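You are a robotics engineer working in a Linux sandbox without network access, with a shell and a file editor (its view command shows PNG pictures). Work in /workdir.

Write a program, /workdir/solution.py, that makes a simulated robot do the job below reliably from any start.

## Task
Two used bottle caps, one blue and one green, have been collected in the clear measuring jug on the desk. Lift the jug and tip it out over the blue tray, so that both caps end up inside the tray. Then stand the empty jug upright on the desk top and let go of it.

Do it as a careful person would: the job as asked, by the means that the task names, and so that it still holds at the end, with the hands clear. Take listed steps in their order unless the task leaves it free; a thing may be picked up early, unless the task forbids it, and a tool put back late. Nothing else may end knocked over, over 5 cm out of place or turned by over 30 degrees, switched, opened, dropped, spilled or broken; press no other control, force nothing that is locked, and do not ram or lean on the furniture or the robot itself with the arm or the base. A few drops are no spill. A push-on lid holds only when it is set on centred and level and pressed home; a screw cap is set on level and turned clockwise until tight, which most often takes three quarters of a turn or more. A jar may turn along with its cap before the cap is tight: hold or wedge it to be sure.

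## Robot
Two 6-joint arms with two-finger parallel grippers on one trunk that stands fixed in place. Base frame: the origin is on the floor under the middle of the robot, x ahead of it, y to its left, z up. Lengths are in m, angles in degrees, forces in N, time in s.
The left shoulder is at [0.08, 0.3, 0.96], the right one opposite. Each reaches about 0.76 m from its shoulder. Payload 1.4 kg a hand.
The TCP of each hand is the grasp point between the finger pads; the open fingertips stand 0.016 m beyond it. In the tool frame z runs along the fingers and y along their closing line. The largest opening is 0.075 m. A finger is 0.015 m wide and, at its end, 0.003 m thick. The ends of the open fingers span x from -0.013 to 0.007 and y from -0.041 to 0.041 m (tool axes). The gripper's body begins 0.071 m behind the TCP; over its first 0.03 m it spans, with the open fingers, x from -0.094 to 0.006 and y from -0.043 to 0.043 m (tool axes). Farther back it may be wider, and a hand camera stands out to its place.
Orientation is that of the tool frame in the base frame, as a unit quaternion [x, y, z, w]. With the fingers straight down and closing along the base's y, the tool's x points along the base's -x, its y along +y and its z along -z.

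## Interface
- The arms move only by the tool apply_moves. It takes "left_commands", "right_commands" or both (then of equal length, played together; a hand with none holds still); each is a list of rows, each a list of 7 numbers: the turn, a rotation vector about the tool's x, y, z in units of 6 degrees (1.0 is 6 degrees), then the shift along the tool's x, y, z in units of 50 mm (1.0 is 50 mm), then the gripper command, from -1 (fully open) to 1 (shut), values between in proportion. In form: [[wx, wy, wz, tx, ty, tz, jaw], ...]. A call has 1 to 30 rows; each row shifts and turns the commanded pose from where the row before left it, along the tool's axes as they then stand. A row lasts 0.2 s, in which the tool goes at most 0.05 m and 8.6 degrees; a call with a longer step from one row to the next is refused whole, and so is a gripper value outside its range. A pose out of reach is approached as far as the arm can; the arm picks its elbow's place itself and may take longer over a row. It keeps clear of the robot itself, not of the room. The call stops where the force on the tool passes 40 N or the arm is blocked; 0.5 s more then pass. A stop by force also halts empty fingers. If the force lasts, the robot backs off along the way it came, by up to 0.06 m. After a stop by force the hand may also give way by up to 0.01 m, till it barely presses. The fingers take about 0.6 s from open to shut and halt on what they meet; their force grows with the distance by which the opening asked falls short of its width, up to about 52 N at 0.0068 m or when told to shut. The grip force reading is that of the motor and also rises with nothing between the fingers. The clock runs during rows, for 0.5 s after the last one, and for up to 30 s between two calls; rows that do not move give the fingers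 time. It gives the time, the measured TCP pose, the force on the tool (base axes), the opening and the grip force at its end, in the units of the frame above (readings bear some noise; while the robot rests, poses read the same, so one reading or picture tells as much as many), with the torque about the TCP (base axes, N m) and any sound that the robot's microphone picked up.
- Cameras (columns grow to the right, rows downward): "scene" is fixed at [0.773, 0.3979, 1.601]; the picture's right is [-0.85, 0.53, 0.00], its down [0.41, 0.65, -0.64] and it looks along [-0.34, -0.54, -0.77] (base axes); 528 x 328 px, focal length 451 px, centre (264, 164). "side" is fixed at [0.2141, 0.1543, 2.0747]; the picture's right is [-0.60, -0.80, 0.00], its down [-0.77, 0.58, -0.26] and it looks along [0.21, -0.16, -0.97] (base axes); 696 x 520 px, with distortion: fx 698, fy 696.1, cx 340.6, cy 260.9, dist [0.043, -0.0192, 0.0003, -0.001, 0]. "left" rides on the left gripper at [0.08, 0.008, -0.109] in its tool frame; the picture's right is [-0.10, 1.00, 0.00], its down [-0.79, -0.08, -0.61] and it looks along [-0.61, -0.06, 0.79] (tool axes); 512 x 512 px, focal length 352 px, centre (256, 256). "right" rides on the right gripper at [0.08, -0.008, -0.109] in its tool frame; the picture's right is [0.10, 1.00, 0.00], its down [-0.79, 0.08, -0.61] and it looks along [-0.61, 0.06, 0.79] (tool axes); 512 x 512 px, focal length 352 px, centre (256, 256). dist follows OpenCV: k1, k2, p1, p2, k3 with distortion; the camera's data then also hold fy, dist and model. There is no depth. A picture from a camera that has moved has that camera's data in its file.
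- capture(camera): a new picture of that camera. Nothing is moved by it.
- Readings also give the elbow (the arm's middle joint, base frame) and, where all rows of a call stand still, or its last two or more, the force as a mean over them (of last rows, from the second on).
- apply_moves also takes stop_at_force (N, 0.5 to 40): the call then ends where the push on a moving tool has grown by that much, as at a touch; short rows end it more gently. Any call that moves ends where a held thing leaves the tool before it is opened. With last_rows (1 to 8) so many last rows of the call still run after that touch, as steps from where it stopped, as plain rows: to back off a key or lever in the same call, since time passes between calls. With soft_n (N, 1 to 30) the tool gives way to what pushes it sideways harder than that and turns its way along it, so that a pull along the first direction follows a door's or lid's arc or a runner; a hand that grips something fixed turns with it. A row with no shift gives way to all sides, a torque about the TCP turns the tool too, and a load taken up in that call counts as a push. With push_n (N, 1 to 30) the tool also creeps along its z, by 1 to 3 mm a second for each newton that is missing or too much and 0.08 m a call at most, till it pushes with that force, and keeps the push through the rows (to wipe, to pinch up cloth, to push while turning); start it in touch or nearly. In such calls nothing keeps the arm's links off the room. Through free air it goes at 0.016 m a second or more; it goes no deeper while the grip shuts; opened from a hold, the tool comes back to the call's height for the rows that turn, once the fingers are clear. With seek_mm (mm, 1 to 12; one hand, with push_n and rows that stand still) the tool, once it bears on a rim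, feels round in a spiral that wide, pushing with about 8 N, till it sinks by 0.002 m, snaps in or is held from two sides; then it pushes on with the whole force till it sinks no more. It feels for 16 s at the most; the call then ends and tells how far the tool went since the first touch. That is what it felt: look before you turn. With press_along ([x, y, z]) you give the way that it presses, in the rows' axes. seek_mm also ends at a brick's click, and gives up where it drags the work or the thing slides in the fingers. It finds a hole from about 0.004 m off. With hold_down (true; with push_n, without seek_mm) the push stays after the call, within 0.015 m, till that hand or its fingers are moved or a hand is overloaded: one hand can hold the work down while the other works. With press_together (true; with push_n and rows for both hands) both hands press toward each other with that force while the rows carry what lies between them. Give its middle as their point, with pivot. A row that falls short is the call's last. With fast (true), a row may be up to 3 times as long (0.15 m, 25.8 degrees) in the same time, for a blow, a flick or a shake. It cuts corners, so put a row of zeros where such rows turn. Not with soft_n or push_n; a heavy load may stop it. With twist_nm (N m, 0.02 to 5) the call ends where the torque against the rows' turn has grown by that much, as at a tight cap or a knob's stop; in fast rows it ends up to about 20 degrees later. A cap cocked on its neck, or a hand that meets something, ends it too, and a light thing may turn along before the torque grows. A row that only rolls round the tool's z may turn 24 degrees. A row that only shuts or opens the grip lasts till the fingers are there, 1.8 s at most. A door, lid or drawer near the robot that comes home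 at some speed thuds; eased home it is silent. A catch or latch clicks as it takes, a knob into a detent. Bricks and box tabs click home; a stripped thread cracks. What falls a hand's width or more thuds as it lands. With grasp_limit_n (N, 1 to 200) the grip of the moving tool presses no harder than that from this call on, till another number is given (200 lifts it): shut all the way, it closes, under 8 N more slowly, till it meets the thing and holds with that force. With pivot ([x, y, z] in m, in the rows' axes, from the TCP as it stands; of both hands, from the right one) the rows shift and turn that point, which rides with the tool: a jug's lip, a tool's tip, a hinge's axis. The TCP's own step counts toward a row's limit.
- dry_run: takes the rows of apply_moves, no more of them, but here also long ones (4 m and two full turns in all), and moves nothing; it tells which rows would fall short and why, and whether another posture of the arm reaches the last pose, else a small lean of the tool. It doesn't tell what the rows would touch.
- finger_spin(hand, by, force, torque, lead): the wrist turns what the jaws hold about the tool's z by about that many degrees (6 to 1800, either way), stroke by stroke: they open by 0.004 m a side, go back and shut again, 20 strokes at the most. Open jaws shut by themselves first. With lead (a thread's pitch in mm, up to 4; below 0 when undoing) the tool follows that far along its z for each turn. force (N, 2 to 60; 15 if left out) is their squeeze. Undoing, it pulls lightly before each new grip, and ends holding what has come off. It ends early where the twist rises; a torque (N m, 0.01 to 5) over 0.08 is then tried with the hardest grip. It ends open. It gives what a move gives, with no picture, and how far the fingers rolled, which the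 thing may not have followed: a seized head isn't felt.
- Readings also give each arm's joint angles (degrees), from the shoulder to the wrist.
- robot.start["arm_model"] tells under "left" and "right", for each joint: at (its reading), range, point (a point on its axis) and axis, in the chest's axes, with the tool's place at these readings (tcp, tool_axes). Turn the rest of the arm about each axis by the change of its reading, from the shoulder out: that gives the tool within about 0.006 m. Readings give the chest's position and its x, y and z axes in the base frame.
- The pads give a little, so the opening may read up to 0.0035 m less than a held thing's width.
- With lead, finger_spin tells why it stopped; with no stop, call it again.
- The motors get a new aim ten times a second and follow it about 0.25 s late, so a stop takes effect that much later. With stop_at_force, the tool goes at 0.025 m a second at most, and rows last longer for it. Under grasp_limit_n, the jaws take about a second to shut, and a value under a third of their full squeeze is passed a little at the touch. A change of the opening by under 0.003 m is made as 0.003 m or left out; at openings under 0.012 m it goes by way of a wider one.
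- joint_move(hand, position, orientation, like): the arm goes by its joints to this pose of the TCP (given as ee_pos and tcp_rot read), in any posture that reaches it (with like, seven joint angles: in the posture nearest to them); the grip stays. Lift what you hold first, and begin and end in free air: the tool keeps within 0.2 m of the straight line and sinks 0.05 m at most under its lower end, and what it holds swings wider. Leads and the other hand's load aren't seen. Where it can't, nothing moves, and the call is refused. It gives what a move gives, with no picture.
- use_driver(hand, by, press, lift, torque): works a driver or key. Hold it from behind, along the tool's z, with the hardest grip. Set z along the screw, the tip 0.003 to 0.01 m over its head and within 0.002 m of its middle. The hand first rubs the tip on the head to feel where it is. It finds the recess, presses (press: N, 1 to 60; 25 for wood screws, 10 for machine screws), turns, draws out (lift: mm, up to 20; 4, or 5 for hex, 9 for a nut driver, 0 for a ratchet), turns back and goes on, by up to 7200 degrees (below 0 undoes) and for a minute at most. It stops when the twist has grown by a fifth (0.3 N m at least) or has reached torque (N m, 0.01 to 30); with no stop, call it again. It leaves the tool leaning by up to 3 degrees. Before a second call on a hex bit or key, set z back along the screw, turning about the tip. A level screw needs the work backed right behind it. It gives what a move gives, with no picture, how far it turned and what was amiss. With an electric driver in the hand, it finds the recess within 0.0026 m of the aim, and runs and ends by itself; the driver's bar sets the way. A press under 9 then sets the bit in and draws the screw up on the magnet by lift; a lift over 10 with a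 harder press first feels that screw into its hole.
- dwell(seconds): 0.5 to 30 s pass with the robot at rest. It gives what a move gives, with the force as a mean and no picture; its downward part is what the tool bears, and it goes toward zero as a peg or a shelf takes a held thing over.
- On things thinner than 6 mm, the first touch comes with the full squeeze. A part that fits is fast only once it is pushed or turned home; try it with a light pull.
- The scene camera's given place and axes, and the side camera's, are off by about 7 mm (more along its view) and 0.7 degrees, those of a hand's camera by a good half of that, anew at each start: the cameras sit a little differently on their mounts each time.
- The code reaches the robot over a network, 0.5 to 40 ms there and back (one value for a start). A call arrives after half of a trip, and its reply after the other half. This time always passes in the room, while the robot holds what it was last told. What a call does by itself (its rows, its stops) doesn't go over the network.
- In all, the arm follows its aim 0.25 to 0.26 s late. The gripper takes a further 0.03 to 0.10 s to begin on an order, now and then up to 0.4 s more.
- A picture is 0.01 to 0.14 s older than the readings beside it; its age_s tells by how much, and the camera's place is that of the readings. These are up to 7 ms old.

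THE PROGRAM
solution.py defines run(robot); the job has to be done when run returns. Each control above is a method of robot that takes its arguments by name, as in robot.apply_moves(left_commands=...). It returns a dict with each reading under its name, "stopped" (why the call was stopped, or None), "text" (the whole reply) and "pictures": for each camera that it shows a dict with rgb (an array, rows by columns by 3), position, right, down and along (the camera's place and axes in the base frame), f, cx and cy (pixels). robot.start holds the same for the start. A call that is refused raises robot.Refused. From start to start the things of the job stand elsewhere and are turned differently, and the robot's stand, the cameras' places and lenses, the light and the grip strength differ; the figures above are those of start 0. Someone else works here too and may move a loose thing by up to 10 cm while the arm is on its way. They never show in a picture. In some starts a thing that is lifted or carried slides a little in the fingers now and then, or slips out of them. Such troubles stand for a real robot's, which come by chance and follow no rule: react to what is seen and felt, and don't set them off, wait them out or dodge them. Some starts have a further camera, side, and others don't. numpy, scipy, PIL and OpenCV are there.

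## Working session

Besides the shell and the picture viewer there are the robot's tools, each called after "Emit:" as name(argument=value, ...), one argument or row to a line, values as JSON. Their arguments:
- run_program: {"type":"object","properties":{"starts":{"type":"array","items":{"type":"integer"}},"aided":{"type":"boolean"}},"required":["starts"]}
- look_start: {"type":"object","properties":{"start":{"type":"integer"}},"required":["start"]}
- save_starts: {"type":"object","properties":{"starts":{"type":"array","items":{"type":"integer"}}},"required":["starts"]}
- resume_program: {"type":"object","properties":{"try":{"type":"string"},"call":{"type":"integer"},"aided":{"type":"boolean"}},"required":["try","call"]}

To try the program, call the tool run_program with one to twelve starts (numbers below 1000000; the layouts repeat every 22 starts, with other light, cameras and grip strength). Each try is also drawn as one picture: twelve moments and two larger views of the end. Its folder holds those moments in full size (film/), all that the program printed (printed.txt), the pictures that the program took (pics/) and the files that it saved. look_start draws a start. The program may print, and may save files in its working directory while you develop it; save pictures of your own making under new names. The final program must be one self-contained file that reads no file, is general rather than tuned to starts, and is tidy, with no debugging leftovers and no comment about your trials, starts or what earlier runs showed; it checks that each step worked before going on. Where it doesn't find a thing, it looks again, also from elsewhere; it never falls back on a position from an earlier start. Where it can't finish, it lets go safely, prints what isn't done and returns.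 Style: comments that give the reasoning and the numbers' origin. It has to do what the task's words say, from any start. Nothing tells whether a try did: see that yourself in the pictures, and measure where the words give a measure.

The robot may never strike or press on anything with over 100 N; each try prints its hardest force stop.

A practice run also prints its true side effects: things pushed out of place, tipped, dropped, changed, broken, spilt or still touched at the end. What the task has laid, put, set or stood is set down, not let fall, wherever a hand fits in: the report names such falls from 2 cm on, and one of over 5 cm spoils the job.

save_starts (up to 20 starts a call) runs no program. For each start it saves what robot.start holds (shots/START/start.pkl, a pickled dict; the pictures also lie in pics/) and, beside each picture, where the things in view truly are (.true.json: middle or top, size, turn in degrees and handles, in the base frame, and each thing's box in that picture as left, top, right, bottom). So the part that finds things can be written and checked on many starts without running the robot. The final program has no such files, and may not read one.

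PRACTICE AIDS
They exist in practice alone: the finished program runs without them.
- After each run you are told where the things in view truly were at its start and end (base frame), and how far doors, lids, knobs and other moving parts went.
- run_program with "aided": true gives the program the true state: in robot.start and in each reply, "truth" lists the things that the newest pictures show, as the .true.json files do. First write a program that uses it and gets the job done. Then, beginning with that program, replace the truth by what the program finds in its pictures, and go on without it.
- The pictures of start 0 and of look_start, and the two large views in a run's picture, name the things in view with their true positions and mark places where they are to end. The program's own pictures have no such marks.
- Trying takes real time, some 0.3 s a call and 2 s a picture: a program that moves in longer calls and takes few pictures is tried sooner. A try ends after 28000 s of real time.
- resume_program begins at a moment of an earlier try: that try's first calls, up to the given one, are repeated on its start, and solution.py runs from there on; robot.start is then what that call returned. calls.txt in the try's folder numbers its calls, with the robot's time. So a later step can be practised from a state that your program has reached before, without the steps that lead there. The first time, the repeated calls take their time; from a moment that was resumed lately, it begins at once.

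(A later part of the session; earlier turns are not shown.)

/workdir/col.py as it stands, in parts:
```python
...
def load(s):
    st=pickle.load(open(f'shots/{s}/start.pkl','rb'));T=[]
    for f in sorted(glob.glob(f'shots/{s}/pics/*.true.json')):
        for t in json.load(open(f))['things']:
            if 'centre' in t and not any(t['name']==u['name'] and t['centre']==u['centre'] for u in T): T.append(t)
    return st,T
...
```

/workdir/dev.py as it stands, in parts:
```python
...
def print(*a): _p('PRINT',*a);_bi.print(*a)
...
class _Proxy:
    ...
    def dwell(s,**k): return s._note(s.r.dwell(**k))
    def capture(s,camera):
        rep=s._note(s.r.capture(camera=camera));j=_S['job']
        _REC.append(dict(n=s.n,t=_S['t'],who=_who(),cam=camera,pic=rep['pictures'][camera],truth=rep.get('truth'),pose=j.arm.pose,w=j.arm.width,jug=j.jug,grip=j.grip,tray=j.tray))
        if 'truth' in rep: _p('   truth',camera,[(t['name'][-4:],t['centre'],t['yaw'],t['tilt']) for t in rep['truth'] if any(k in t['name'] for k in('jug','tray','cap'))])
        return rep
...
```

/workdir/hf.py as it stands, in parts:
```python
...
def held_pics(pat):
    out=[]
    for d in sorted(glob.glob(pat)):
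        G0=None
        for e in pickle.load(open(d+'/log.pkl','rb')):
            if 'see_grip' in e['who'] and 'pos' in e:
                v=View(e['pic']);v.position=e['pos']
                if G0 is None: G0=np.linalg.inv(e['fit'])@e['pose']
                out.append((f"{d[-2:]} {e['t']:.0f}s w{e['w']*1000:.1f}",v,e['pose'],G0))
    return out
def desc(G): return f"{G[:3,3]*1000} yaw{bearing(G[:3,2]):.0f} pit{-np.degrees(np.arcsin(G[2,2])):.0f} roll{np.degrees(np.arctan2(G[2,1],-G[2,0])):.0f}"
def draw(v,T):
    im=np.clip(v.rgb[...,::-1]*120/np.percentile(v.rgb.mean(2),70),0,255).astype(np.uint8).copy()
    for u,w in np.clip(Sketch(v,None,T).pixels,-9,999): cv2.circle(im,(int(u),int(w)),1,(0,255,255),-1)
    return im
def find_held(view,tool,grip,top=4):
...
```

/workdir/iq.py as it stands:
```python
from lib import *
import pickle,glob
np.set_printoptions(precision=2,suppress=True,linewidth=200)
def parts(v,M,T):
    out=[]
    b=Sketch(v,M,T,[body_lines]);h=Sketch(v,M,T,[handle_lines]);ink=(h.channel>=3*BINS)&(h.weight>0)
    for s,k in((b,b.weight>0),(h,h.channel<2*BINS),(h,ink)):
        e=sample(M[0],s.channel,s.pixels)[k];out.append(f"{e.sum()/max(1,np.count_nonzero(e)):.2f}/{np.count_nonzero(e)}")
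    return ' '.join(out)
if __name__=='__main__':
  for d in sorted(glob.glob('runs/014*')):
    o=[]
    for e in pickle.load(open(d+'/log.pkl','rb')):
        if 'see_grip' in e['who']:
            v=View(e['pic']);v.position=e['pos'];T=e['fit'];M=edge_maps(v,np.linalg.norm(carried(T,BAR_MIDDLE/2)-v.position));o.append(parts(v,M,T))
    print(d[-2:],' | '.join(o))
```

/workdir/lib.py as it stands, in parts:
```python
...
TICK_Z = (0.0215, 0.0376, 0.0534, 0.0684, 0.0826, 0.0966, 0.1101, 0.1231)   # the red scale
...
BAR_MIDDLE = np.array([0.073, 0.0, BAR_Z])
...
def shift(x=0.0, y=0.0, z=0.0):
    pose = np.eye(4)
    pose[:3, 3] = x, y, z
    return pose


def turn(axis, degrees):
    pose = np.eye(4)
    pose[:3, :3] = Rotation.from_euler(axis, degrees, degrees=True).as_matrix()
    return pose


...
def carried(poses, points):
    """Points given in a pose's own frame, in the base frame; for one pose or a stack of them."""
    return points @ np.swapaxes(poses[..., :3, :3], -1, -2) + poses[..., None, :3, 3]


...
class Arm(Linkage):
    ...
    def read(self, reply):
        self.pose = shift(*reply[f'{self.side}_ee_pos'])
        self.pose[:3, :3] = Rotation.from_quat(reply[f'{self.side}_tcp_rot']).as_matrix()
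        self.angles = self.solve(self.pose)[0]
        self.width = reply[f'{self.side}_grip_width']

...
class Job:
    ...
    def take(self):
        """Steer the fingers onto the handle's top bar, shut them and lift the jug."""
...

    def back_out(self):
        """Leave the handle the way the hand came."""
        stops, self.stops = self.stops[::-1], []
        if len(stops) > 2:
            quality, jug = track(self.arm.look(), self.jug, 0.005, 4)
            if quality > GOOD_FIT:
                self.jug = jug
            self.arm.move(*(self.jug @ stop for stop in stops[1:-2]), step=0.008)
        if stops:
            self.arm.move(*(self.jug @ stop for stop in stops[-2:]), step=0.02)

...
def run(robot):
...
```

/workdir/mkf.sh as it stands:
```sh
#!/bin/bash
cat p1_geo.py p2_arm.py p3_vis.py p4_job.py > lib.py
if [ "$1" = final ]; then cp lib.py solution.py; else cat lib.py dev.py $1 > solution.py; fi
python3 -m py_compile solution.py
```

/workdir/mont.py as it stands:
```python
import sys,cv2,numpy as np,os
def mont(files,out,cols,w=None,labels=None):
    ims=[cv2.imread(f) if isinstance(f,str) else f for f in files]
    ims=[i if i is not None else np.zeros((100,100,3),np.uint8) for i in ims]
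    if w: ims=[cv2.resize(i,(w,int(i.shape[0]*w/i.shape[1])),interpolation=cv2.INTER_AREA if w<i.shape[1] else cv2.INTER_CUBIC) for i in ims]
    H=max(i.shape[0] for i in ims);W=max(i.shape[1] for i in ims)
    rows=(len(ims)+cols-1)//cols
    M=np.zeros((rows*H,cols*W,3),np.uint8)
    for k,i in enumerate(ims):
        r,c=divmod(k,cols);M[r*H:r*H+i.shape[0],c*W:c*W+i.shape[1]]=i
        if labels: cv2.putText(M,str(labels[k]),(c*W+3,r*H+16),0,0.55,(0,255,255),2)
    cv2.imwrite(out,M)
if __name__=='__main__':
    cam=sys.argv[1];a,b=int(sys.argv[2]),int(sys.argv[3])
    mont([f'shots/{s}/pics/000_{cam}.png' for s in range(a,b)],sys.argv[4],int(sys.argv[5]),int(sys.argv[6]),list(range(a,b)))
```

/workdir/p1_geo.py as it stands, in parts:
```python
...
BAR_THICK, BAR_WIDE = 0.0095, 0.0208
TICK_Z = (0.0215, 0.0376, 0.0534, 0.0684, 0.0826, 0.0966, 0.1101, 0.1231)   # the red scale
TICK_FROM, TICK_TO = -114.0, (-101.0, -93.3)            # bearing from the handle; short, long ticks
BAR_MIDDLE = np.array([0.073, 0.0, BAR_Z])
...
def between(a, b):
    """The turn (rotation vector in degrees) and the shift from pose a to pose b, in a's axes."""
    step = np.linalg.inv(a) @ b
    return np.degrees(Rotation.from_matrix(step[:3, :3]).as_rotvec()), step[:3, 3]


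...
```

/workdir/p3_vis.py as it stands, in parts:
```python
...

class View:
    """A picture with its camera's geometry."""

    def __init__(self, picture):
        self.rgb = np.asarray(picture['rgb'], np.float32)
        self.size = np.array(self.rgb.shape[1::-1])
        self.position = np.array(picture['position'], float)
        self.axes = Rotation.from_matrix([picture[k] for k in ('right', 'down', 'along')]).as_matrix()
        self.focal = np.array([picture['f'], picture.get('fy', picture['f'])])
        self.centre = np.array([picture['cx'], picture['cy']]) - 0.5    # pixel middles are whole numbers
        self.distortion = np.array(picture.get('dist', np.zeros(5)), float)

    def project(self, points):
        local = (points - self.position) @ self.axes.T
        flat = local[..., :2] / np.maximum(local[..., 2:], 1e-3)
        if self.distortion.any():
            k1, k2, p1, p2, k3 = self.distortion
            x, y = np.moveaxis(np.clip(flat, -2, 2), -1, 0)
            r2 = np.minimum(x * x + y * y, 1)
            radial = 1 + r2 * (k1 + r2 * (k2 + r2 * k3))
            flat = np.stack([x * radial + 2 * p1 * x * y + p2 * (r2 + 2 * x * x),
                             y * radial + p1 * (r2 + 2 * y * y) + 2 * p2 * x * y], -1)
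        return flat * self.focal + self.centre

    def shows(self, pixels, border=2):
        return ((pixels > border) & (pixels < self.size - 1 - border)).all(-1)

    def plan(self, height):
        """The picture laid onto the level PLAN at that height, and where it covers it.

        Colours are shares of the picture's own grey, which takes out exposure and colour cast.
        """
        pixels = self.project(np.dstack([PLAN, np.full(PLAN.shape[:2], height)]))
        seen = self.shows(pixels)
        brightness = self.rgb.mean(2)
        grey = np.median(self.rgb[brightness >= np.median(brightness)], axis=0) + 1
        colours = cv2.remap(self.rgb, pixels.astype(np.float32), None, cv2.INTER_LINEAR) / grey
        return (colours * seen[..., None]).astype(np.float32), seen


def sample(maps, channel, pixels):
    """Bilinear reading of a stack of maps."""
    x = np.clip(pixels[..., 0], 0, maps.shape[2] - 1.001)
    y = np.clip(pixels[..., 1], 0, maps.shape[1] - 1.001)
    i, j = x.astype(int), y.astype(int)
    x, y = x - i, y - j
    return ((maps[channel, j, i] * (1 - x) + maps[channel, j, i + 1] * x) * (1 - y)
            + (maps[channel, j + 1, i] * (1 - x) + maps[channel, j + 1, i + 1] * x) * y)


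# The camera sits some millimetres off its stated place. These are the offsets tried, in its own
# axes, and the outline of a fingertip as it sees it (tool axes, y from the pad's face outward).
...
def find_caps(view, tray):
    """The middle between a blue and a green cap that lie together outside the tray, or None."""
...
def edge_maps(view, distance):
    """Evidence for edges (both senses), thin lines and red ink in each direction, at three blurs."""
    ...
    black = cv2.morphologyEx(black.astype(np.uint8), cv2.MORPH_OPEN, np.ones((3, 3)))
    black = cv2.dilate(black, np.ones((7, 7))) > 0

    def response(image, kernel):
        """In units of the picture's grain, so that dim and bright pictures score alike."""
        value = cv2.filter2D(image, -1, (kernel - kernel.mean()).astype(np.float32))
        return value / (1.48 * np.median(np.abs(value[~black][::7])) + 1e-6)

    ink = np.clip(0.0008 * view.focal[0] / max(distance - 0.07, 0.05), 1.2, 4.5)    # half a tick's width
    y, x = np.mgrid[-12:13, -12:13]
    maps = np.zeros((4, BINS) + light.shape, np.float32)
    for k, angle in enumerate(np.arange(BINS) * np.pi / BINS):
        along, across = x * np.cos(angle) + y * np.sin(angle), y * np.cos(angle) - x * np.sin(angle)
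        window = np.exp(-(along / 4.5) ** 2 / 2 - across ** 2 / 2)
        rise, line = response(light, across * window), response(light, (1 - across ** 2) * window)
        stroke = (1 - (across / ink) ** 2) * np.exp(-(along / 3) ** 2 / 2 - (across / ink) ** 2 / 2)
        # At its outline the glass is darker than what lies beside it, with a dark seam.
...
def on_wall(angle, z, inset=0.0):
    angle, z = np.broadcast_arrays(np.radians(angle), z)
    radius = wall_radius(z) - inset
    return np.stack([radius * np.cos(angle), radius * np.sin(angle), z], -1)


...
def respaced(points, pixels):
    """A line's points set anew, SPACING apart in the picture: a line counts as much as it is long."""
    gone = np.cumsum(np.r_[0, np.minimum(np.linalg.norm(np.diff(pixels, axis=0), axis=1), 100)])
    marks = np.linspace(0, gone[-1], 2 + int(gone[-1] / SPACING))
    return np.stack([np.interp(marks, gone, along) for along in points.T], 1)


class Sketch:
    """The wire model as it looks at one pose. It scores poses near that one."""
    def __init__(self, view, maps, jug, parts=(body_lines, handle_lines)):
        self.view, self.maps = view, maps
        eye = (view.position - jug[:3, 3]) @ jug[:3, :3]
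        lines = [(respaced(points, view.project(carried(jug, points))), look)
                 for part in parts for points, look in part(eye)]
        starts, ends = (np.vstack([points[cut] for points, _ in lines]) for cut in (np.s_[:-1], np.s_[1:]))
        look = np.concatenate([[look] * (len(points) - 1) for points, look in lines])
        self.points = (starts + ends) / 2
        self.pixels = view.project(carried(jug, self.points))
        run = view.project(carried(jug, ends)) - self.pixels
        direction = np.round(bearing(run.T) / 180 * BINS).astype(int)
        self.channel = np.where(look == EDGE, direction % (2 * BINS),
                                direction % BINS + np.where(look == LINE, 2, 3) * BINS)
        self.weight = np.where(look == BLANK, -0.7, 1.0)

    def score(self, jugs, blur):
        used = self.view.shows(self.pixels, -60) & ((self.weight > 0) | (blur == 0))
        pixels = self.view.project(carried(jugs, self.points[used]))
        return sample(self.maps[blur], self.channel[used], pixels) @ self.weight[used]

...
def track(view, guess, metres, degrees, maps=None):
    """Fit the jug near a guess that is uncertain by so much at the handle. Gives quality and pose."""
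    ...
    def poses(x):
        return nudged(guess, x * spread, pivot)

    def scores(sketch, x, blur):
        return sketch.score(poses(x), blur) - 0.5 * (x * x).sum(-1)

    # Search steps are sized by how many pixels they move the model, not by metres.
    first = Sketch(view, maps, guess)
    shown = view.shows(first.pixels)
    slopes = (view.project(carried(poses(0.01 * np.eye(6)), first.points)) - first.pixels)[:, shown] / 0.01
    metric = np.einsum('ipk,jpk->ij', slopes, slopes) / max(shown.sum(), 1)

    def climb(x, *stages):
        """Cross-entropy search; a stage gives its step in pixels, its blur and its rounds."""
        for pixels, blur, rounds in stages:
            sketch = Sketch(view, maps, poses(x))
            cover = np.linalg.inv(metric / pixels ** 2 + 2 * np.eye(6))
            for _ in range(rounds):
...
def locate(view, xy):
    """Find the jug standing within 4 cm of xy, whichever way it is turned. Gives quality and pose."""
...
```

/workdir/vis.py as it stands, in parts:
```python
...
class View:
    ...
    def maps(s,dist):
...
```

View /workdir/v/a.png

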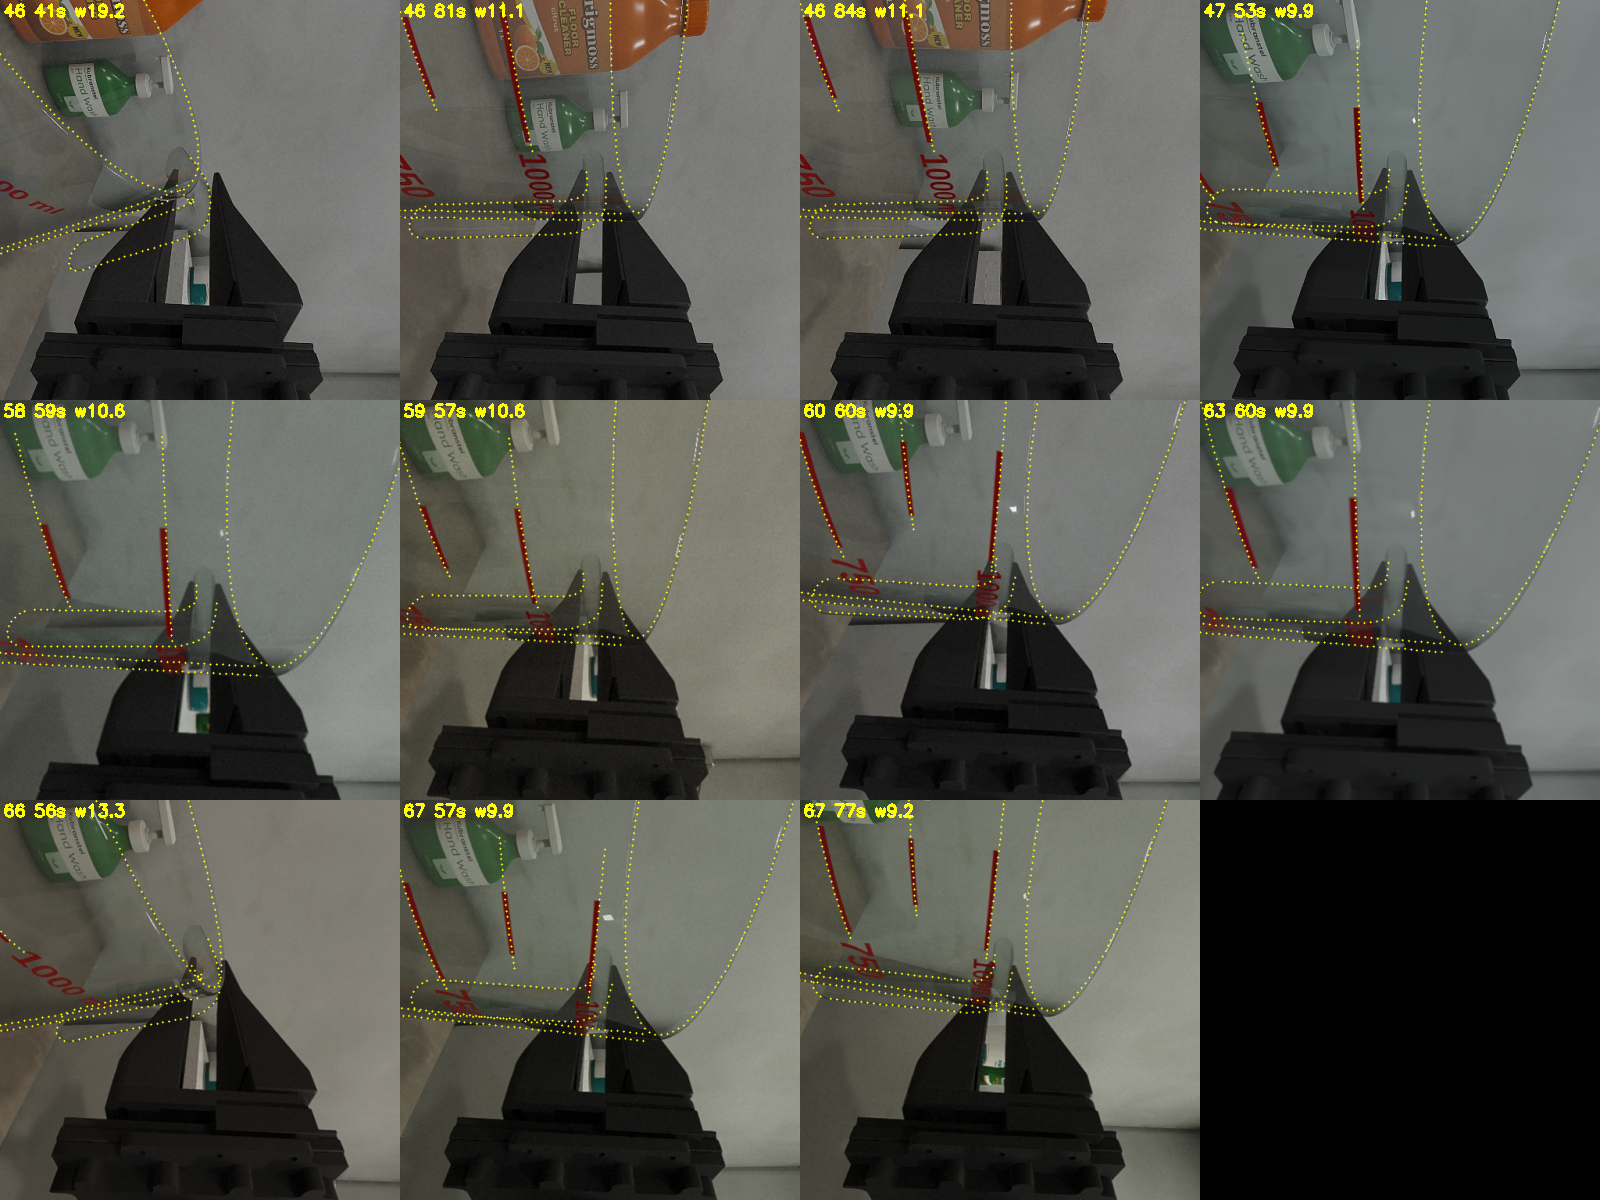

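```bash
cd /workdir && cat > pf.py <<'E'
from hf import *
import cProfile,pstats
P=held_pics('runs/017_start67')
name,v,tool,G0=P[-1]
cProfile.run('find_held(v,tool,G0)','v/prof')
pstats.Stats('v/prof').sort_stats('tottime').print_stats(10)
E
python3 pf.py | tail -18 | cut -c1-150
```

```text
         1030719 function calls (1030701 primitive calls) in 12.988 seconds

   Ordered by: internal time
   List reduced from 274 to 10 due to restriction <10>

   ncalls  tottime  percall  cumtime  percall filename:lineno(function)
     1041    4.219    0.004    4.656    0.004 /workdir/lib.py:276(sample)
     7660    4.064    0.001    4.114    0.001 /workdir/lib.py:248(project)
     7665    1.303    0.000    1.322    0.000 /workdir/lib.py:62(carried)
       36    0.462    0.013    0.462    0.013 {filter2D}
        1    0.319    0.319    1.083    1.083 /workdir/lib.py:437(edge_maps)
    14431    0.185    0.000    0.185    0.000 {method 'astype' of 'numpy.ndarray' objects}
     1165    0.164    0.000    0.240    0.000 /workdir/lib.py:67(nudged)
    18727    0.139    0.000    0.139    0.000 {method 'reduce' of 'numpy.ufunc' objects}
     1033    0.131    0.000   10.128    0.010 /workdir/lib.py:555(score)
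```

```bash
cd /workdir && python3 - <<'E'
import pickle,collections
c=collections.Counter()
for s in range(40):
    st=pickle.load(open(f'shots/{s}/start.pkl','rb'))
    for k,p in st['pictures'].items(): c[k,'dist' in p,p.get('model'),p['rgb'].shape]+=1
    if s<6: print(st['pictures']['side'].get('dist'),st['pictures']['side']['f'],st['pictures']['right']['f'])
print(c)
E
```

```text
[ 0.043  -0.0192  0.0003 -0.001   0.    ] 698.0 352.1
[ 0.043  -0.0192  0.0003 -0.001   0.    ] 521.7 352.1
[ 0.043  -0.0192  0.0003 -0.001   0.    ] 698.0 352.1
[ 0.043  -0.0192  0.0003 -0.001   0.    ] 698.0 352.1
[ 0.043  -0.0192  0.0003 -0.001   0.    ] 698.0 352.1
[ 0.043  -0.0192  0.0003 -0.001   0.    ] 670.9 352.1
Counter({('scene', False, None, (328, 528, 3)): 40, ('right', False, None, (512, 512, 3)): 40, ('left', False, None, (512, 512, 3)): 40, ('side', True, 'radial', (520, 696, 3)): 40})
```

```bash
cd /workdir && python3 - <<'E'
s=open('p3_vis.py').read()
a=s.index('class View:');b=s.index('    def shows(')
s=s[:a]+'''class View:
    """A picture, freed of its lens's distortion, with its camera's geometry."""

    def __init__(self, picture):
        self.rgb = np.asarray(picture['rgb'], np.float32)
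        self.size = np.array(self.rgb.shape[1::-1])
        self.position = np.array(picture['position'], float)
        self.axes = Rotation.from_matrix([picture[k] for k in ('right', 'down', 'along')]).as_matrix()
        self.focal = picture['f']
        self.lens = np.array([[self.focal, 0, picture['cx'] - 0.5],     # pixel middles are whole numbers
                              [0, picture.get('fy', self.focal), picture['cy'] - 0.5], [0, 0, 1]])
        if 'dist' in picture:
            source = cv2.initUndistortRectifyMap(self.lens, np.array(picture['dist'], float), None, self.lens,
                                                 self.rgb.shape[1::-1], cv2.CV_32FC1)
            self.rgb = cv2.remap(self.rgb, *source, cv2.INTER_CUBIC, borderMode=cv2.BORDER_REPLICATE).clip(0)

    def project(self, points, poses=np.eye(4)):
        """The pixels of points, which are given in a pose's frame; for one pose or a stack of them."""
        camera = (self.lens @ self.axes @ shift(*-self.position)[:3] @ poses).astype(np.float32)
        rays = camera[..., :3] @ points.reshape(-1, 3).T.astype(np.float32) + camera[..., 3:]
        pixels = rays[..., :2, :] / np.maximum(rays[..., 2:, :], 1e-3)
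        return np.swapaxes(pixels, -1, -2).reshape(poses.shape[:-2] + points.shape[:-1] + (2,))

'''+s[b:]
a=s.index('def sample(');b=s.index('# The camera sits some')
s=s[:a]+'''def sample(maps, channel, pixels, smooth=True):
    """A stack of maps read between its pixels or, which is quicker, at the nearest ones."""
    rows, columns = maps.shape[1:]
    x = np.clip(pixels[..., 0], 0, columns - 1.001)
    y = np.clip(pixels[..., 1], 0, rows - 1.001)
    i, j = (np.floor(x), np.floor(y)) if smooth else (np.rint(x), np.rint(y))
    at = (j * columns + i).astype(int) + channel * rows * columns
    if not smooth:
        return maps.take(at)
    upper, lower = (maps.take(k) * (1 - x + i) + maps.take(k + 1) * (x - i) for k in (at, at + columns))
    return upper + (lower - upper) * (y - j)


'''+s[b:]
s=s.replace('view.focal[0]','view.focal')
s=s.replace('respaced(points, view.project(carried(jug, points)))','respaced(points, view.project(points, jug))')
s=s.replace('view.project(carried(jug, self.points))','view.project(self.points, jug)')
s=s.replace('view.project(carried(jug, ends))','view.project(ends, jug)')
s=s.replace('''        pixels = self.view.project(carried(jugs, self.points[used]))
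        return sample(self.maps[blur], self.channel[used], pixels) @ self.weight[used]''','''        pixels = self.view.project(self.points[used], jugs)
        return sample(self.maps[blur], self.channel[used], pixels, smooth=blur == 0) @ self.weight[used]''')
s=s.replace('view.project(carried(poses(0.01 * np.eye(6)), first.points))','view.project(first.points, poses(0.01 * np.eye(6)))')
s=s.replace("cv2.remap(self.rgb, pixels.astype(np.float32), None","cv2.remap(self.rgb, np.ascontiguousarray(pixels), None")
open('p3_vis.py','w').write(s)
E
./mkf.sh; python3 pf.py | tail -18 | cut -c1-150
```

```text
         1071492 function calls (1071474 primitive calls) in 4.177 seconds

   Ordered by: internal time
   List reduced from 275 to 10 due to restriction <10>

   ncalls  tottime  percall  cumtime  percall filename:lineno(function)
     7660    0.817    0.000    0.889    0.000 /workdir/lib.py:252(project)
       36    0.427    0.012    0.427    0.012 {filter2D}
     2314    0.299    0.000    0.299    0.000 {method 'take' of 'numpy.ndarray' objects}
        1    0.291    0.291    1.001    1.001 /workdir/lib.py:439(edge_maps)
     1041    0.279    0.000    0.860    0.001 /workdir/lib.py:275(sample)
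    28710    0.120    0.000    0.120    0.000 {method 'astype' of 'numpy.ndarray' objects}
     1033    0.115    0.000    1.726    0.002 /workdir/lib.py:557(score)
     1165    0.107    0.000    0.144    0.000 /workdir/lib.py:67(nudged)
       96    0.085    0.001    0.085    0.001 {GaussianBlur}
```

```bash
cd /workdir && cat > hs.py <<'E'
from hf import *
ims=[];lab=[]
for pat in ('runs/017_start67','runs/017_start60','runs/017_start58'):
    name,v,tool,G0=held_pics(pat)[-1]
    T,M,*_=find_held(v,tool,G0);print(name,desc(np.linalg.inv(T)@tool))
    for a in range(-8,9,2):
        U=T@turn('z',a);print(a,f'{Sketch(v,M,U).score(U,0):.0f}',parts(v,M,U),end=' | ')
    print()
    ims+= [np.clip(v.rgb[...,::-1]*150/np.percentile(v.rgb.mean(2),70),0,255).astype(np.uint8)[:400,:400],draw(v,T)[:400,:400]]
mont(ims,'v/a.png',2,600)
E
python3 hs.py
```

```text
67 77s w9.2 [ 69.2 -17.  134.4] yaw68 pit-1 roll88
-8 108 0.67/131 -0.00/65 0.51/53 | -6 108 0.66/130 -0.05/66 0.56/57 | -4 122 0.66/130 0.01/65 0.63/58 | -2 129 0.67/130 0.01/65 0.73/56 | 0 149 0.67/131 0.37/64 0.75/52 | 2 121 0.66/130 0.08/67 0.68/49 | 4 108 0.66/130 0.04/68 0.60/45 | 6 105 0.66/130 0.08/67 0.55/41 | 8 92 0.66/130 -0.05/66 0.46/38 | 
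60 60s w9.9 [ 68.7  -6.9 134.2] yaw73 pit-3 roll91
-8 92 0.66/127 -0.01/59 0.47/38 | -6 97 0.65/127 -0.03/61 0.54/44 | -4 103 0.65/127 -0.06/55 0.59/51 | -2 109 0.66/127 -0.08/48 0.61/56 | 0 136 0.65/127 0.25/57 0.71/58 | 2 134 0.66/127 0.10/64 0.76/57 | 4 124 0.66/127 0.04/63 0.73/55 | 6 119 0.66/127 0.01/67 0.71/53 | 8 99 0.66/127 -0.14/68 0.63/49 | 
58 59s w10.6 [ 72.1  -3.9 135.2] yaw74 pit-3 roll94
-8 83 0.60/129 0.02/66 0.21/52 | -6 85 0.59/129 -0.02/68 0.27/57 | -4 105 0.59/130 0.20/71 0.37/53 | -2 102 0.59/130 0.07/74 0.48/50 | 0 113 0.59/129 0.16/75 0.60/45 | 2 101 0.59/129 -0.05/75 0.71/41 | 4 102 0.60/129 -0.05/74 0.79/37 | 6 97 0.60/130 -0.06/71 0.74/34 | 8 93 0.59/129 0.06/71 0.55/33 | 
```

View /workdir/v/a.png

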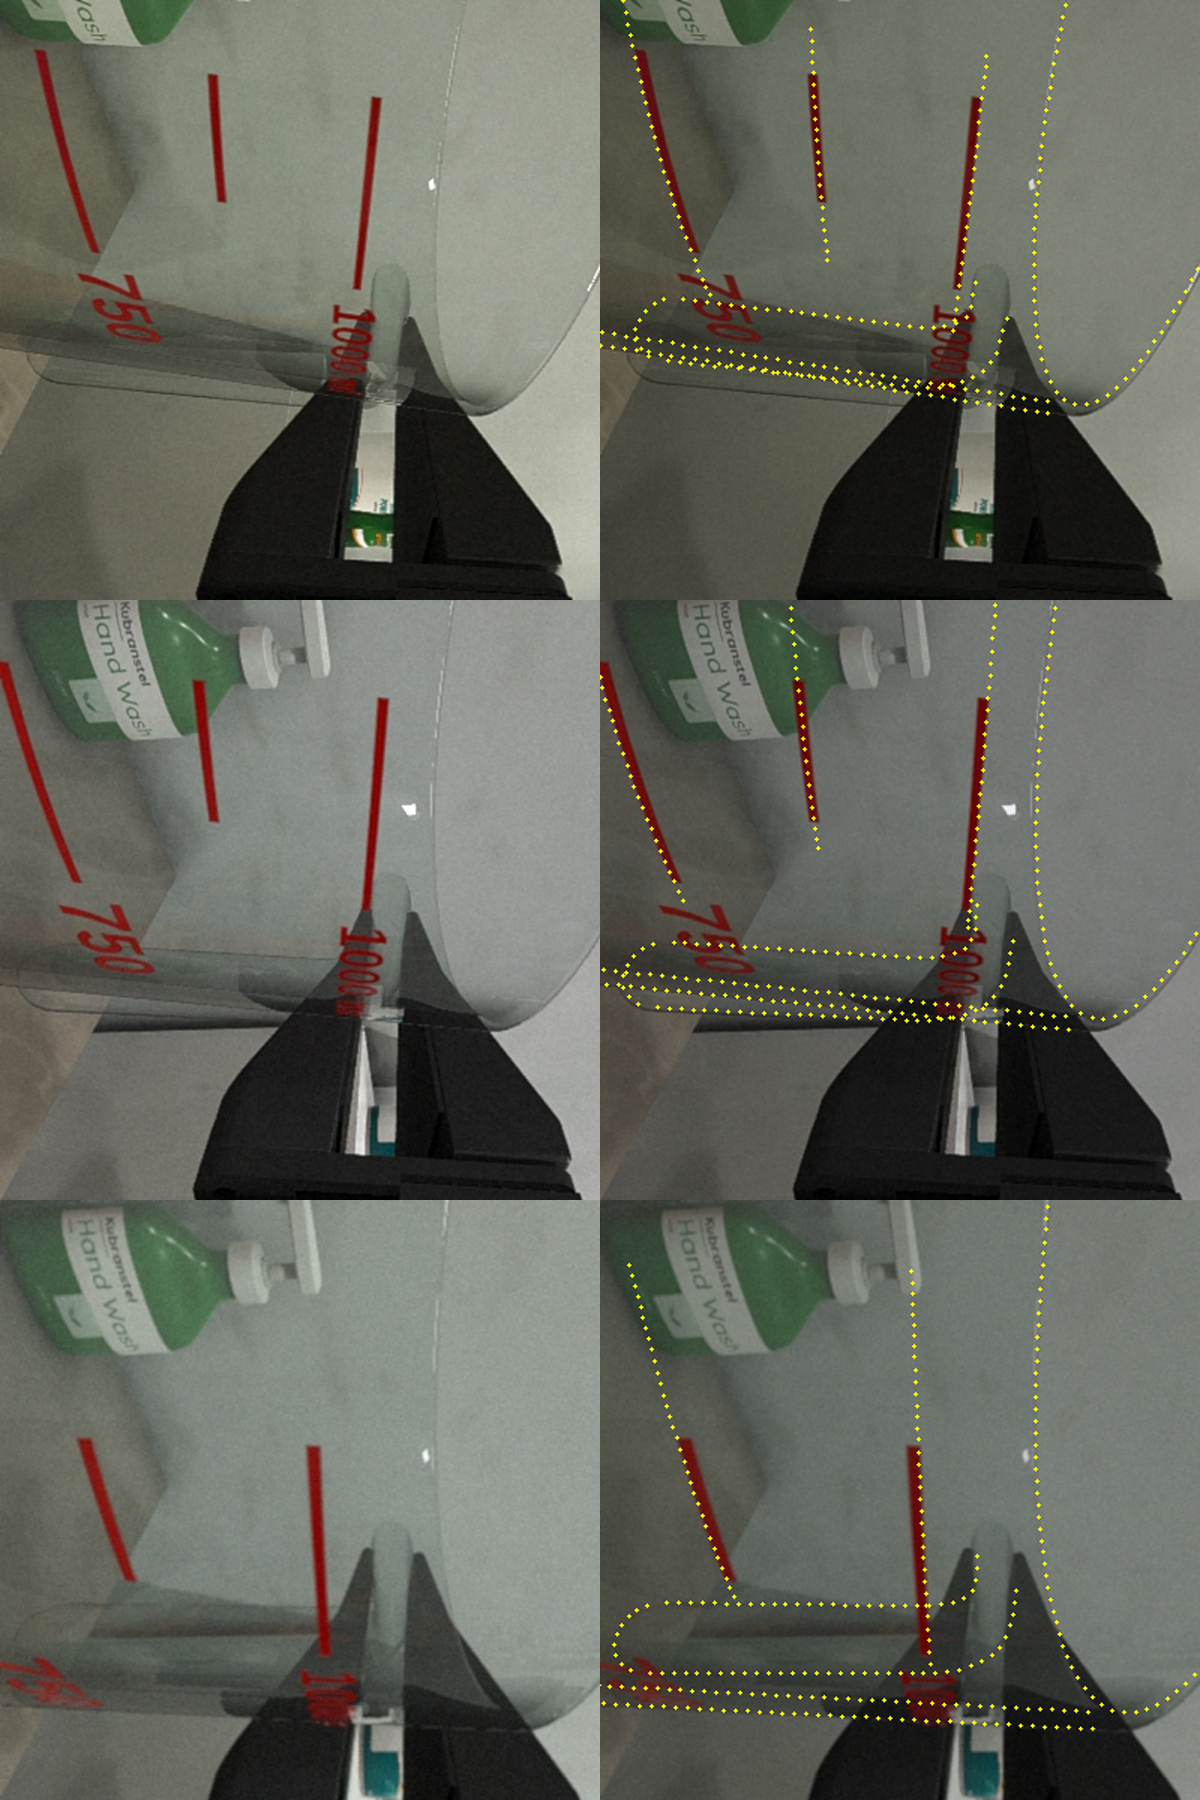

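```bash
cd /workdir && cat > tm.py <<'E'
from hf import *
res={}
for name,v,tool,G0 in held_pics('runs/01[47]_start*')[::2]:
    T=tool@np.linalg.inv(G0)
    if float(name.split('w')[1])<11.7 or float(name.split('w')[1])>12.7: T,M,*_=find_held(v,tool,G0)
    else:
        M=edge_maps(v,np.linalg.norm(carried(T,BAR_MIDDLE/2)-v.position));T=track(v,T,.003,2.5,M)[1]
    r=v.rgb;m=np.log(r[...,0]+8)-np.log(r[...,1:].mean(2)+8)
    o=[]
    for k in (5,6,7):
        az=np.arange(-120,-85,.1);zs=TICK_Z[k]+np.arange(-15,16)*1e-4
        px=v.project(on_wall(az[None],zs[:,None]),T);ok=v.shows(px).all(0)
        im=sample(m[None].astype(np.float32),0,px);pr=np.sort(im,0)[-5:].mean(0)-np.sort(im,0)[:3].mean(0);pr[~ok]=np.nan
        c=np.searchsorted(az,-103 if k%2==0 else -98);
        if not pr[c]>.5: o.append('-');continue
        a=c;b=c
        while a>0 and pr[a]>pr[c]/2:a-=1
        while b<len(az)-1 and pr[b]>pr[c]/2:b+=1
        dz=(zs[im[:,c]>(im[:,c].max()+im[:,c].min())/2]).mean()*1000
        o.append(f"{az[a] if ok[a] else np.nan:.1f}..{az[b] if ok[b] else np.nan:.1f} z{dz:.1f}")
    print(name,desc(np.linalg.inv(T)@tool),parts(v,M,T).split()[1],o)
E
python3 tm.py
```

```text
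44 32s w12.2 [ 74.2  -3.3 134.7] yaw82 pit-0 roll100 0.56/51 ['-', '-', 'nan..-92.1 z122.9']
44 56s w12.0 [ 73.8  -3.7 133.9] yaw81 pit-1 roll100 0.41/53 ['-', '-', 'nan..-92.4 z122.8']
45 32s w11.8 [ 73.4  -3.3 134.3] yaw80 pit-2 roll99 0.21/56 ['-', '-', 'nan..-92.3 z122.8']
46 35s w12.2 [ 74.1  -1.9 134.7] yaw82 pit-0 roll100 0.44/54 ['-', '-', 'nan..-92.3 z122.8']
46 41s w19.2 [ 77.1  -3.4 135.5] yaw83 pit2 roll124 0.74/38 ['-', '-', '-']
46 84s w11.1 [ 74.2  -3.3 134. ] yaw78 pit-3 roll97 0.43/62 ['-', 'nan..-99.7 z110.3', '-109.6..-92.3 z122.8']
47 32s w12.0 [ 73.5  -3.4 134.5] yaw81 pit-1 roll99 0.46/48 ['-', '-', 'nan..-92.4 z122.7']
48 30s w12.0 [ 73.8  -2.7 134.2] yaw80 pit-2 roll99 0.46/50 ['-', '-', 'nan..-92.1 z122.9']
48 53s w12.0 [ 72.9  -2.5 133.9] yaw80 pit-2 roll98 0.42/57 ['-', '-', 'nan..-92.6 z122.8']
49 32s w10.9 [ 73.6  -3.4 134.6] yaw79 pit-2 roll95 0.41/56 ['-', '-', 'nan..-91.9 z123.0']
50 30s w12.2 [ 73.6  -8.6 134.5] yaw75 pit-1 roll100 0.29/59 ['-', '-', '-113.6..-96.3 z122.6']
50 54s w11.5 [ 73.5  -4.1 134.3] yaw76 pit-2 roll98 0.39/60 ['nan..-92.4 z97.2', '-109.8..-99.9 z110.1', '-109.8..-92.5 z122.6']
51 32s w12.0 [ 73.3  -3.4 134.7] yaw82 pit-1 roll99 0.65/49 ['-', '-', 'nan..-92.3 z122.8']
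52 30s w12.6 [ 74.5  -1.6 135.3] yaw80 pit6 roll100 0.44/54 ['-', '-', 'nan..-92.3 z122.9']
52 55s w12.2 [ 74.7  -2.2 135.1] yaw79 pit4 roll100 0.42/57 ['-', '-', '-109.8..-92.5 z122.9']
53 33s w11.5 [ 73.4  -3.5 134.4] yaw81 pit-3 roll97 0.56/51 ['-', '-', 'nan..-91.9 z123.0']
54 29s w12.2 [ 73.6  -4.  134.9] yaw80 pit-1 roll100 0.43/53 ['-', '-', 'nan..-92.3 z122.8']
54 53s w10.9 [ 72.4  -3.9 135. ] yaw74 pit-3 roll96 0.51/62 ['-', '-110.0..-100.0 z110.3', '-109.9..-92.8 z122.8']
55 32s w12.4 [ 74.9  -2.5 134.6] yaw82 pit-1 roll100 0.41/49 ['-', '-', 'nan..-92.4 z122.9']
56 32s w11.2 [ 73.7  -9.8 134.6] yaw74 pit-4 roll98 0.21/65 ['-', '-', 'nan..-96.0 z122.9']
56 56s w11.0 [ 71.3  -6.5 133.5] yaw76 pit-4 roll98 0.28/61 ['-', '-', 'nan..-96.7 z122.9']
57 33s w12.0 [ 72.3  -3.6 134.5] yaw82 pit-1 roll98 0.54/54 ['-', 'nan..-99.7 z110.3', 'nan..-92.4 z122.8']
58 34s w12.3 [ 73.1  -2.3 134.5] yaw82 pit-0 roll99 0.46/57 ['-', '-', '-109.7..-92.4 z122.8']
58 59s w10.6 [ 72.1  -3.9 135.2] yaw74 pit-3 roll94 0.16/75 ['-', '-109.4..-99.5 z110.4', '-109.3..-92.0 z122.8']
59 35s w12.2 [ 73.7  -2.4 134.9] yaw80 pit-1 roll100 0.39/56 ['-', '-', '-109.6..-92.4 z122.8']
60 36s w11.9 [ 74.4  -4.  134.2] yaw84 pit-1 roll99 0.69/53 ['-', '-', 'nan..-92.1 z123.0']
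60 60s w9.9 [ 68.7  -6.9 134.2] yaw73 pit-3 roll91 0.25/57 ['nan..-92.8 z96.9', '-110.4..-100.4 z110.0', '-110.3..-92.9 z122.7']
61 36s w12.1 [ 74.6  -4.  135.2] yaw82 pit-1 roll101 0.53/54 ['-', '-', 'nan..-92.3 z122.8']
62 35s w11.9 [ 72.6  -2.8 134. ] yaw81 pit-1 roll97 0.46/51 ['-', '-109.8..-100.0 z110.2', '-109.8..-92.5 z122.7']
62 59s w11.6 [ 73.   -1.7 133.8] yaw81 pit-1 roll97 0.44/56 ['-', '-109.6..-99.8 z110.4', '-109.7..-92.4 z122.8']
63 37s w12.1 [ 73.9  -2.9 135.4] yaw82 pit-0 roll99 0.42/55 ['-', '-', 'nan..-92.3 z122.9']
64 32s w12.2 [ 73.   -3.3 134.6] yaw82 pit1 roll100 0.40/48 ['-', '-', 'nan..-92.8 z122.9']
64 57s w11.8 [ 71.6  -3.3 134.8] yaw80 pit-2 roll99 0.30/57 ['-', 'nan..-99.9 z110.2', '-109.8..-92.5 z122.8']
65 33s w12.0 [ 73.5  -1.2 134.8] yaw83 pit0 roll99 0.53/50 ['-', '-', 'nan..-91.7 z123.2']
65 58s w12.0 [ 72.6  -1.4 135. ] yaw83 pit-0 roll99 0.51/54 ['-', '-', 'nan..-92.0 z123.0']
66 34s w12.4 [ 74.1  -1.9 134.8] yaw82 pit-0 roll100 0.68/54 ['-', '-', 'nan..-91.9 z122.9']
67 33s w12.2 [ 73.4  -3.2 134.4] yaw81 pit-1 roll100 0.46/51 ['-', '-', 'nan..-92.4 z122.7']
67 57s w9.9 [ 68.5  -6.  133.3] yaw71 pit-3 roll90 0.28/58 ['nan..-93.1 z96.9', '-110.9..-101.0 z110.0', '-111.0..-93.7 z122.8']
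```

```bash
cd /workdir && sed -i 's/^TICK_FROM, TICK_TO = -114.0, (-101.0, -93.3) /TICK_FROM, TICK_TO = -109.7, (-99.8, -92.3)  /; s/0.0966, 0.1101, 0.1231)/0.0968, 0.1102, 0.1228)/' p1_geo.py && grep TICK p1_geo.py && ./mkf.sh && cat > rf.py <<'E'
from hf import *
for d in sorted(glob.glob(sys.argv[1])):
    o=[]
    for e in pickle.load(open(d+'/log.pkl','rb')):
        if ('follow' in e['who'] or 'back_out' in e['who']) and 'pos' in e:
            v=View(e['pic']);v.position=e['pos']
            k=len(o)
            q,T=track(v,e['guess'],*((.005,4) if 'back' in e['who'] else (.009,2.5) if k==0 else (.004,1.5)))
            dd=(carried(T,BAR_MIDDLE)-carried(e['fit'],BAR_MIDDLE))[0]*1000
            o.append(f"{e['q']:.2f}>{q:.2f} {np.linalg.norm(dd):.1f}/{np.linalg.norm(between(T,e['fit'])[0]):.1f}".replace('0.','.'))
    print(d[-2:],' | '.join(o),flush=True)
E
(python3 rf.py 'runs/014_start*' > v/o1.txt &  python3 rf.py 'runs/017_start*' > v/o2.txt; wait); cat v/o1.txt v/o2.txt
```

```text
TICK_Z = (0.0215, 0.0376, 0.0534, 0.0684, 0.0826, 0.0968, 0.1102, 0.1228)   # the red scale
TICK_FROM, TICK_TO = -109.7, (-99.8, -92.3)             # bearing from the handle; short, long ticks
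44 .65>.64 .6/.3 | .56>.58 .2/.5 | .70>.72 .1/.4 | .66>.73 .4/.5 | .77>.75 .5/.2 | .67>.70 .6/.1 | .59>.71 .3/.2
45 .57>.57 1.6/1.2 | .45>.47 .7/.2 | .65>.70 .1/.1 | .66>.68 .8/.1 | .56>.66 .4/.5 | .52>.60 4.2/2.2
46 .68>.68 .3/.2 | .55>.61 .3/.2 | .71>.76 .6/.0 | .70>.79 .8/.2 | .73>.75 .3/.5 | .81>.83 .3/.1 | .68>.76 .4/.2 | .57>.57 4.4/2.0 | .63>.62 .2/.3 | .59>.61 .2/.1 | .66>.73 .3/.2 | .70>.72 .2/.2 | .66>.79 1.1/.4 | .67>.76 .3/.2
47 .75>.71 .7/.2 | .64>.66 .2/.2 | .83>.84 1.3/.2 | .76>.86 1.3/.3 | .76>.78 .8/.1 | .65>.50 6.9/7.4
48 .69>.67 .7/.1 | .70>.70 .2/.1 | .75>.77 .5/.5 | .79>.80 1.1/.4 | .67>.75 1.0/.1 | .57>.69 .9/.2
49 .64>.63 .8/.5 | .51>.55 .1/.3 | .73>.76 .7/.7 | .73>.78 .4/.3 | .63>.68 3.3/2.6 | .38>.57 .5/.4
50 .71>.71 .9/.5 | .68>.71 .1/.3 | .72>.83 .7/.2 | .75>.85 .5/.1 | .65>.68 .8/.2 | .56>.67 .5/.1
51 .64>.62 1.4/.5 | .54>.58 .3/.2 | .77>.80 1.2/.2 | .77>.73 1.0/.4 | .64>.70 1.3/.1 | .54>.62 1.3/.2
52 .61>.60 .7/.6 | .49>.49 .7/.5 | .69>.69 .4/.3 | .68>.64 .6/.2 | .49>.54 .7/.3 | .42>.47 .8/.4
53 .63>.64 1.2/.5 | .55>.54 .5/.3 | .67>.72 .7/.3 | .73>.75 .0/.6 | .69>.69 2.6/1.5 | .58>.57 2.8/.2
54 .67>.66 .3/.2 | .58>.61 .3/.1 | .77>.80 .9/.2 | .79>.81 .5/.1 | .69>.78 .2/.3 | .45>.57 .5/.1
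55 .61>.60 .9/.7 | .47>.50 .4/.2 | .75>.74 .6/.0 | .71>.71 .6/.1 | .59>.69 .6/.1 | .47>.60 .9/.1
56 .64>.64 1.4/.7 | .51>.52 .7/.6 | .71>.76 2.1/.5 | .68>.77 .5/.4 | .64>.73 3.5/2.4 | .66>.66 1.9/1.0 | .63>.57 2.3/.5
57 .62>.64 .6/.5 | .47>.62 .6/.7 | .68>.73 .5/.3 | .77>.79 .4/.1 | .58>.68 1.3/.1 | .53>.60 .5/.1
58 .51>.50 1.1/.5 | .55>.53 .2/.3 | .62>.65 .1/.1 | .63>.64 .1/.1 | .63>.63 .3/.0 | .46>.61 .6/.1 | .44>.19 15.8/13.2
59 .60>.58 .8/.8 | .55>.59 .2/.2 | .66>.70 .1/.1 | .74>.78 .7/.2 | .71>.72 .7/.4 | .64>.67 .7/.0 | .46>.18 4.7/3.4
60 .57>.59 .8/.5 | .62>.62 .2/.1 | .75>.81 .7/.2 | .74>.74 .1/.2 | .67>.72 4.6/2.7 | .66>.70 1.5/.2 | .24>.19 2.1/3.6
61 .57>.59 1.0/.7 | .54>.55 .2/.5 | .71>.74 .4/.1 | .62>.71 .6/.3 | .70>.73 .6/.1 | .56>.72 .2/.3 | .49>.58 .6/.1
62 .72>.72 .4/.1 | .60>.63 .4/.3 | .79>.83 1.1/.2 | .76>.79 .4/.1 | .83>.84 .2/.1 | .80>.85 1.0/.3 | .72>.79 .9/.1 | .67>.74 1.3/.2
63 .68>.69 1.0/.7 | .56>.61 .1/.2 | .73>.77 .3/.2 | .67>.73 .2/.2 | .74>.80 1.5/.4 | .75>.80 .6/.2 | .70>.76 .6/.0 | .49>.21 7.8/4.4
64 .62>.60 .9/.7 | .66>.64 .5/.2 | .77>.81 1.2/.3 | .79>.79 .2/.1 | .78>.79 .7/.1 | .74>.76 .3/.1 | .61>.65 .6/.2
65 .64>.63 .7/.3 | .54>.55 .1/.6 | .59>.78 1.2/.3 | .74>.71 .4/.2 | .69>.75 .1/.2 | .62>.68 .2/.1 | .47>.62 .9/.2
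66 .67>.66 .9/.5 | .61>.60 .1/.2 | .71>.81 .2/.4 | .75>.82 .3/.0 | .59>.64 1.2/.1 | .36>.52 6.4/2.4
67 .66>.64 .6/.6 | .44>.57 .7/.7 | .67>.73 .4/.3 | .75>.78 .1/.2 | .73>.75 .3/.2 | .63>.76 .1/.1
```

```bash
cd /workdir && cat > rl.py <<'E'
from hf import *
for d in sorted(glob.glob(sys.argv[1])):
    o=[];R=pickle.load(open(d+'/log.pkl','rb'))
    for i,e in enumerate(R):
        if 'look_at<survey' in e['who'] and i+1<len(R) and R[i+1]['jug'] is not None:
            J=R[i+1]['jug'];v=View(e['pic']);t=time.time()
            nx=[r for r in R if 'pos' in r][0];v.position+=(nx['pos']-np.array(nx['pic']['position']))@View(nx['pic']).axes.T@v.axes
            xy=find_caps(v,e['tray']);xy=e['jug'][:2,3] if xy is None and e['jug'] is not None else xy
            q,T=locate(v,xy)
            q2,T2=locate(v,xy+[0,.16]);q3,T3=locate(v,xy+[-.16,.0])
            o.append(f"{q:.2f} {np.linalg.norm((T-J)[:3,3])*1000:.1f}/{np.linalg.norm(between(T,J)[0]):.1f} false {q2:.2f} {q3:.2f} {(time.time()-t)/3:.1f}s".replace('0.','.'))
    print(d[-2:],' | '.join(o[:3]),flush=True)
E
(python3 rl.py 'runs/014_start4[45789]' > v/o1.txt;python3 rl.py 'runs/014_start5*' >> v/o1.txt) &  python3 rl.py 'runs/017_start*' > v/o2.txt; wait; cat v/o1.txt v/o2.txt
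```

```text
44 .62 .4/.3 false .23 .13 2.3s | .59 .5/.8 false .20 .17 2.3s
45 .58 1.3/.5 false .17 .17 2.2s | .56 .3/.5 false .16 .13 2.4s
47 .73 .6/.0 false .29 .15 2.3s | .70 .8/.2 false .26 .13 2.3s
48 .66 .6/.3 false .30 .21 2.4s | .65 3.2/1.9 false .32 .11 2.3s
49 .67 1.1/.1 false .15 .17 2.3s | .63 .8/.5 false .20 .14 2.4s
50 .71 .7/.2 false .00 .18 2.4s | .69 .3/.1 false .21 .10 2.4s
51 .65 .8/.1 false .26 .17 2.3s | .65 1.0/.3 false .18 .09 2.3s
52 .60 .3/.1 false .23 .21 2.5s | .59 .3/.4 false .21 .20 2.6s
53 .61 .6/.1 false .26 .15 2.5s | .51 .7/.5 false .21 .08 2.4s
54 .69 .7/.3 false .25 .20 2.5s | .60 .4/.4 false .23 .14 2.4s
55 .55 .7/.3 false .19 .13 2.3s | .56 .9/.2 false .17 .23 2.3s
56 .59 .3/.1 false .25 .14 2.4s | .59 .4/.5 false .00 .23 2.2s
57 .64 .9/.1 false .24 .18 2.3s | .63 .4/.6 false .21 .15 2.3s
58 .52 1.2/.5 false .23 .10 2.2s | .46 .8/.2 false .17 .08 2.4s
59 .56 .9/.4 false .18 .15 2.3s | .56 1.1/.3 false .23 .13 2.4s
60 .63 14.7/2.3 false .33 .09 2.4s | .57 .3/.4 false .23 .06 2.3s
61 .57 .1/1.0 false .19 .14 2.2s | .59 .5/.5 false .23 .11 2.4s
62 .70 .4/.4 false .30 .19 2.2s | .67 1.0/.6 false .29 .09 2.4s
63 .64 .6/.1 false .36 .15 2.4s | .61 .8/.7 false .27 .13 2.4s
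64 .59 .5/.3 false .28 .22 2.2s | .57 .4/1.4 false .27 .12 2.3s
65 .60 .7/.3 false .15 .25 2.6s | .52 .5/.3 false .17 .18 2.5s
66 .65 .5/.2 false .19 .10 2.2s | .58 .6/.4 false .23 .13 2.5s
67 .61 .7/.1 false .18 .11 2.2s | .63 .8/.5 false .22 .17 1.9s
```

```bash
cd /workdir; cat > solution.py <<'E'
import numpy as np,pickle
def run(robot):
    r=robot.dwell(seconds=.5)
    pickle.dump((r['right_ee_pos'],r['right_tcp_rot'],r['right_grip_width'],robot.capture(camera='right')['pictures']['right']),open('pic.pkl','wb'))
E
```

```text
(no output)
```

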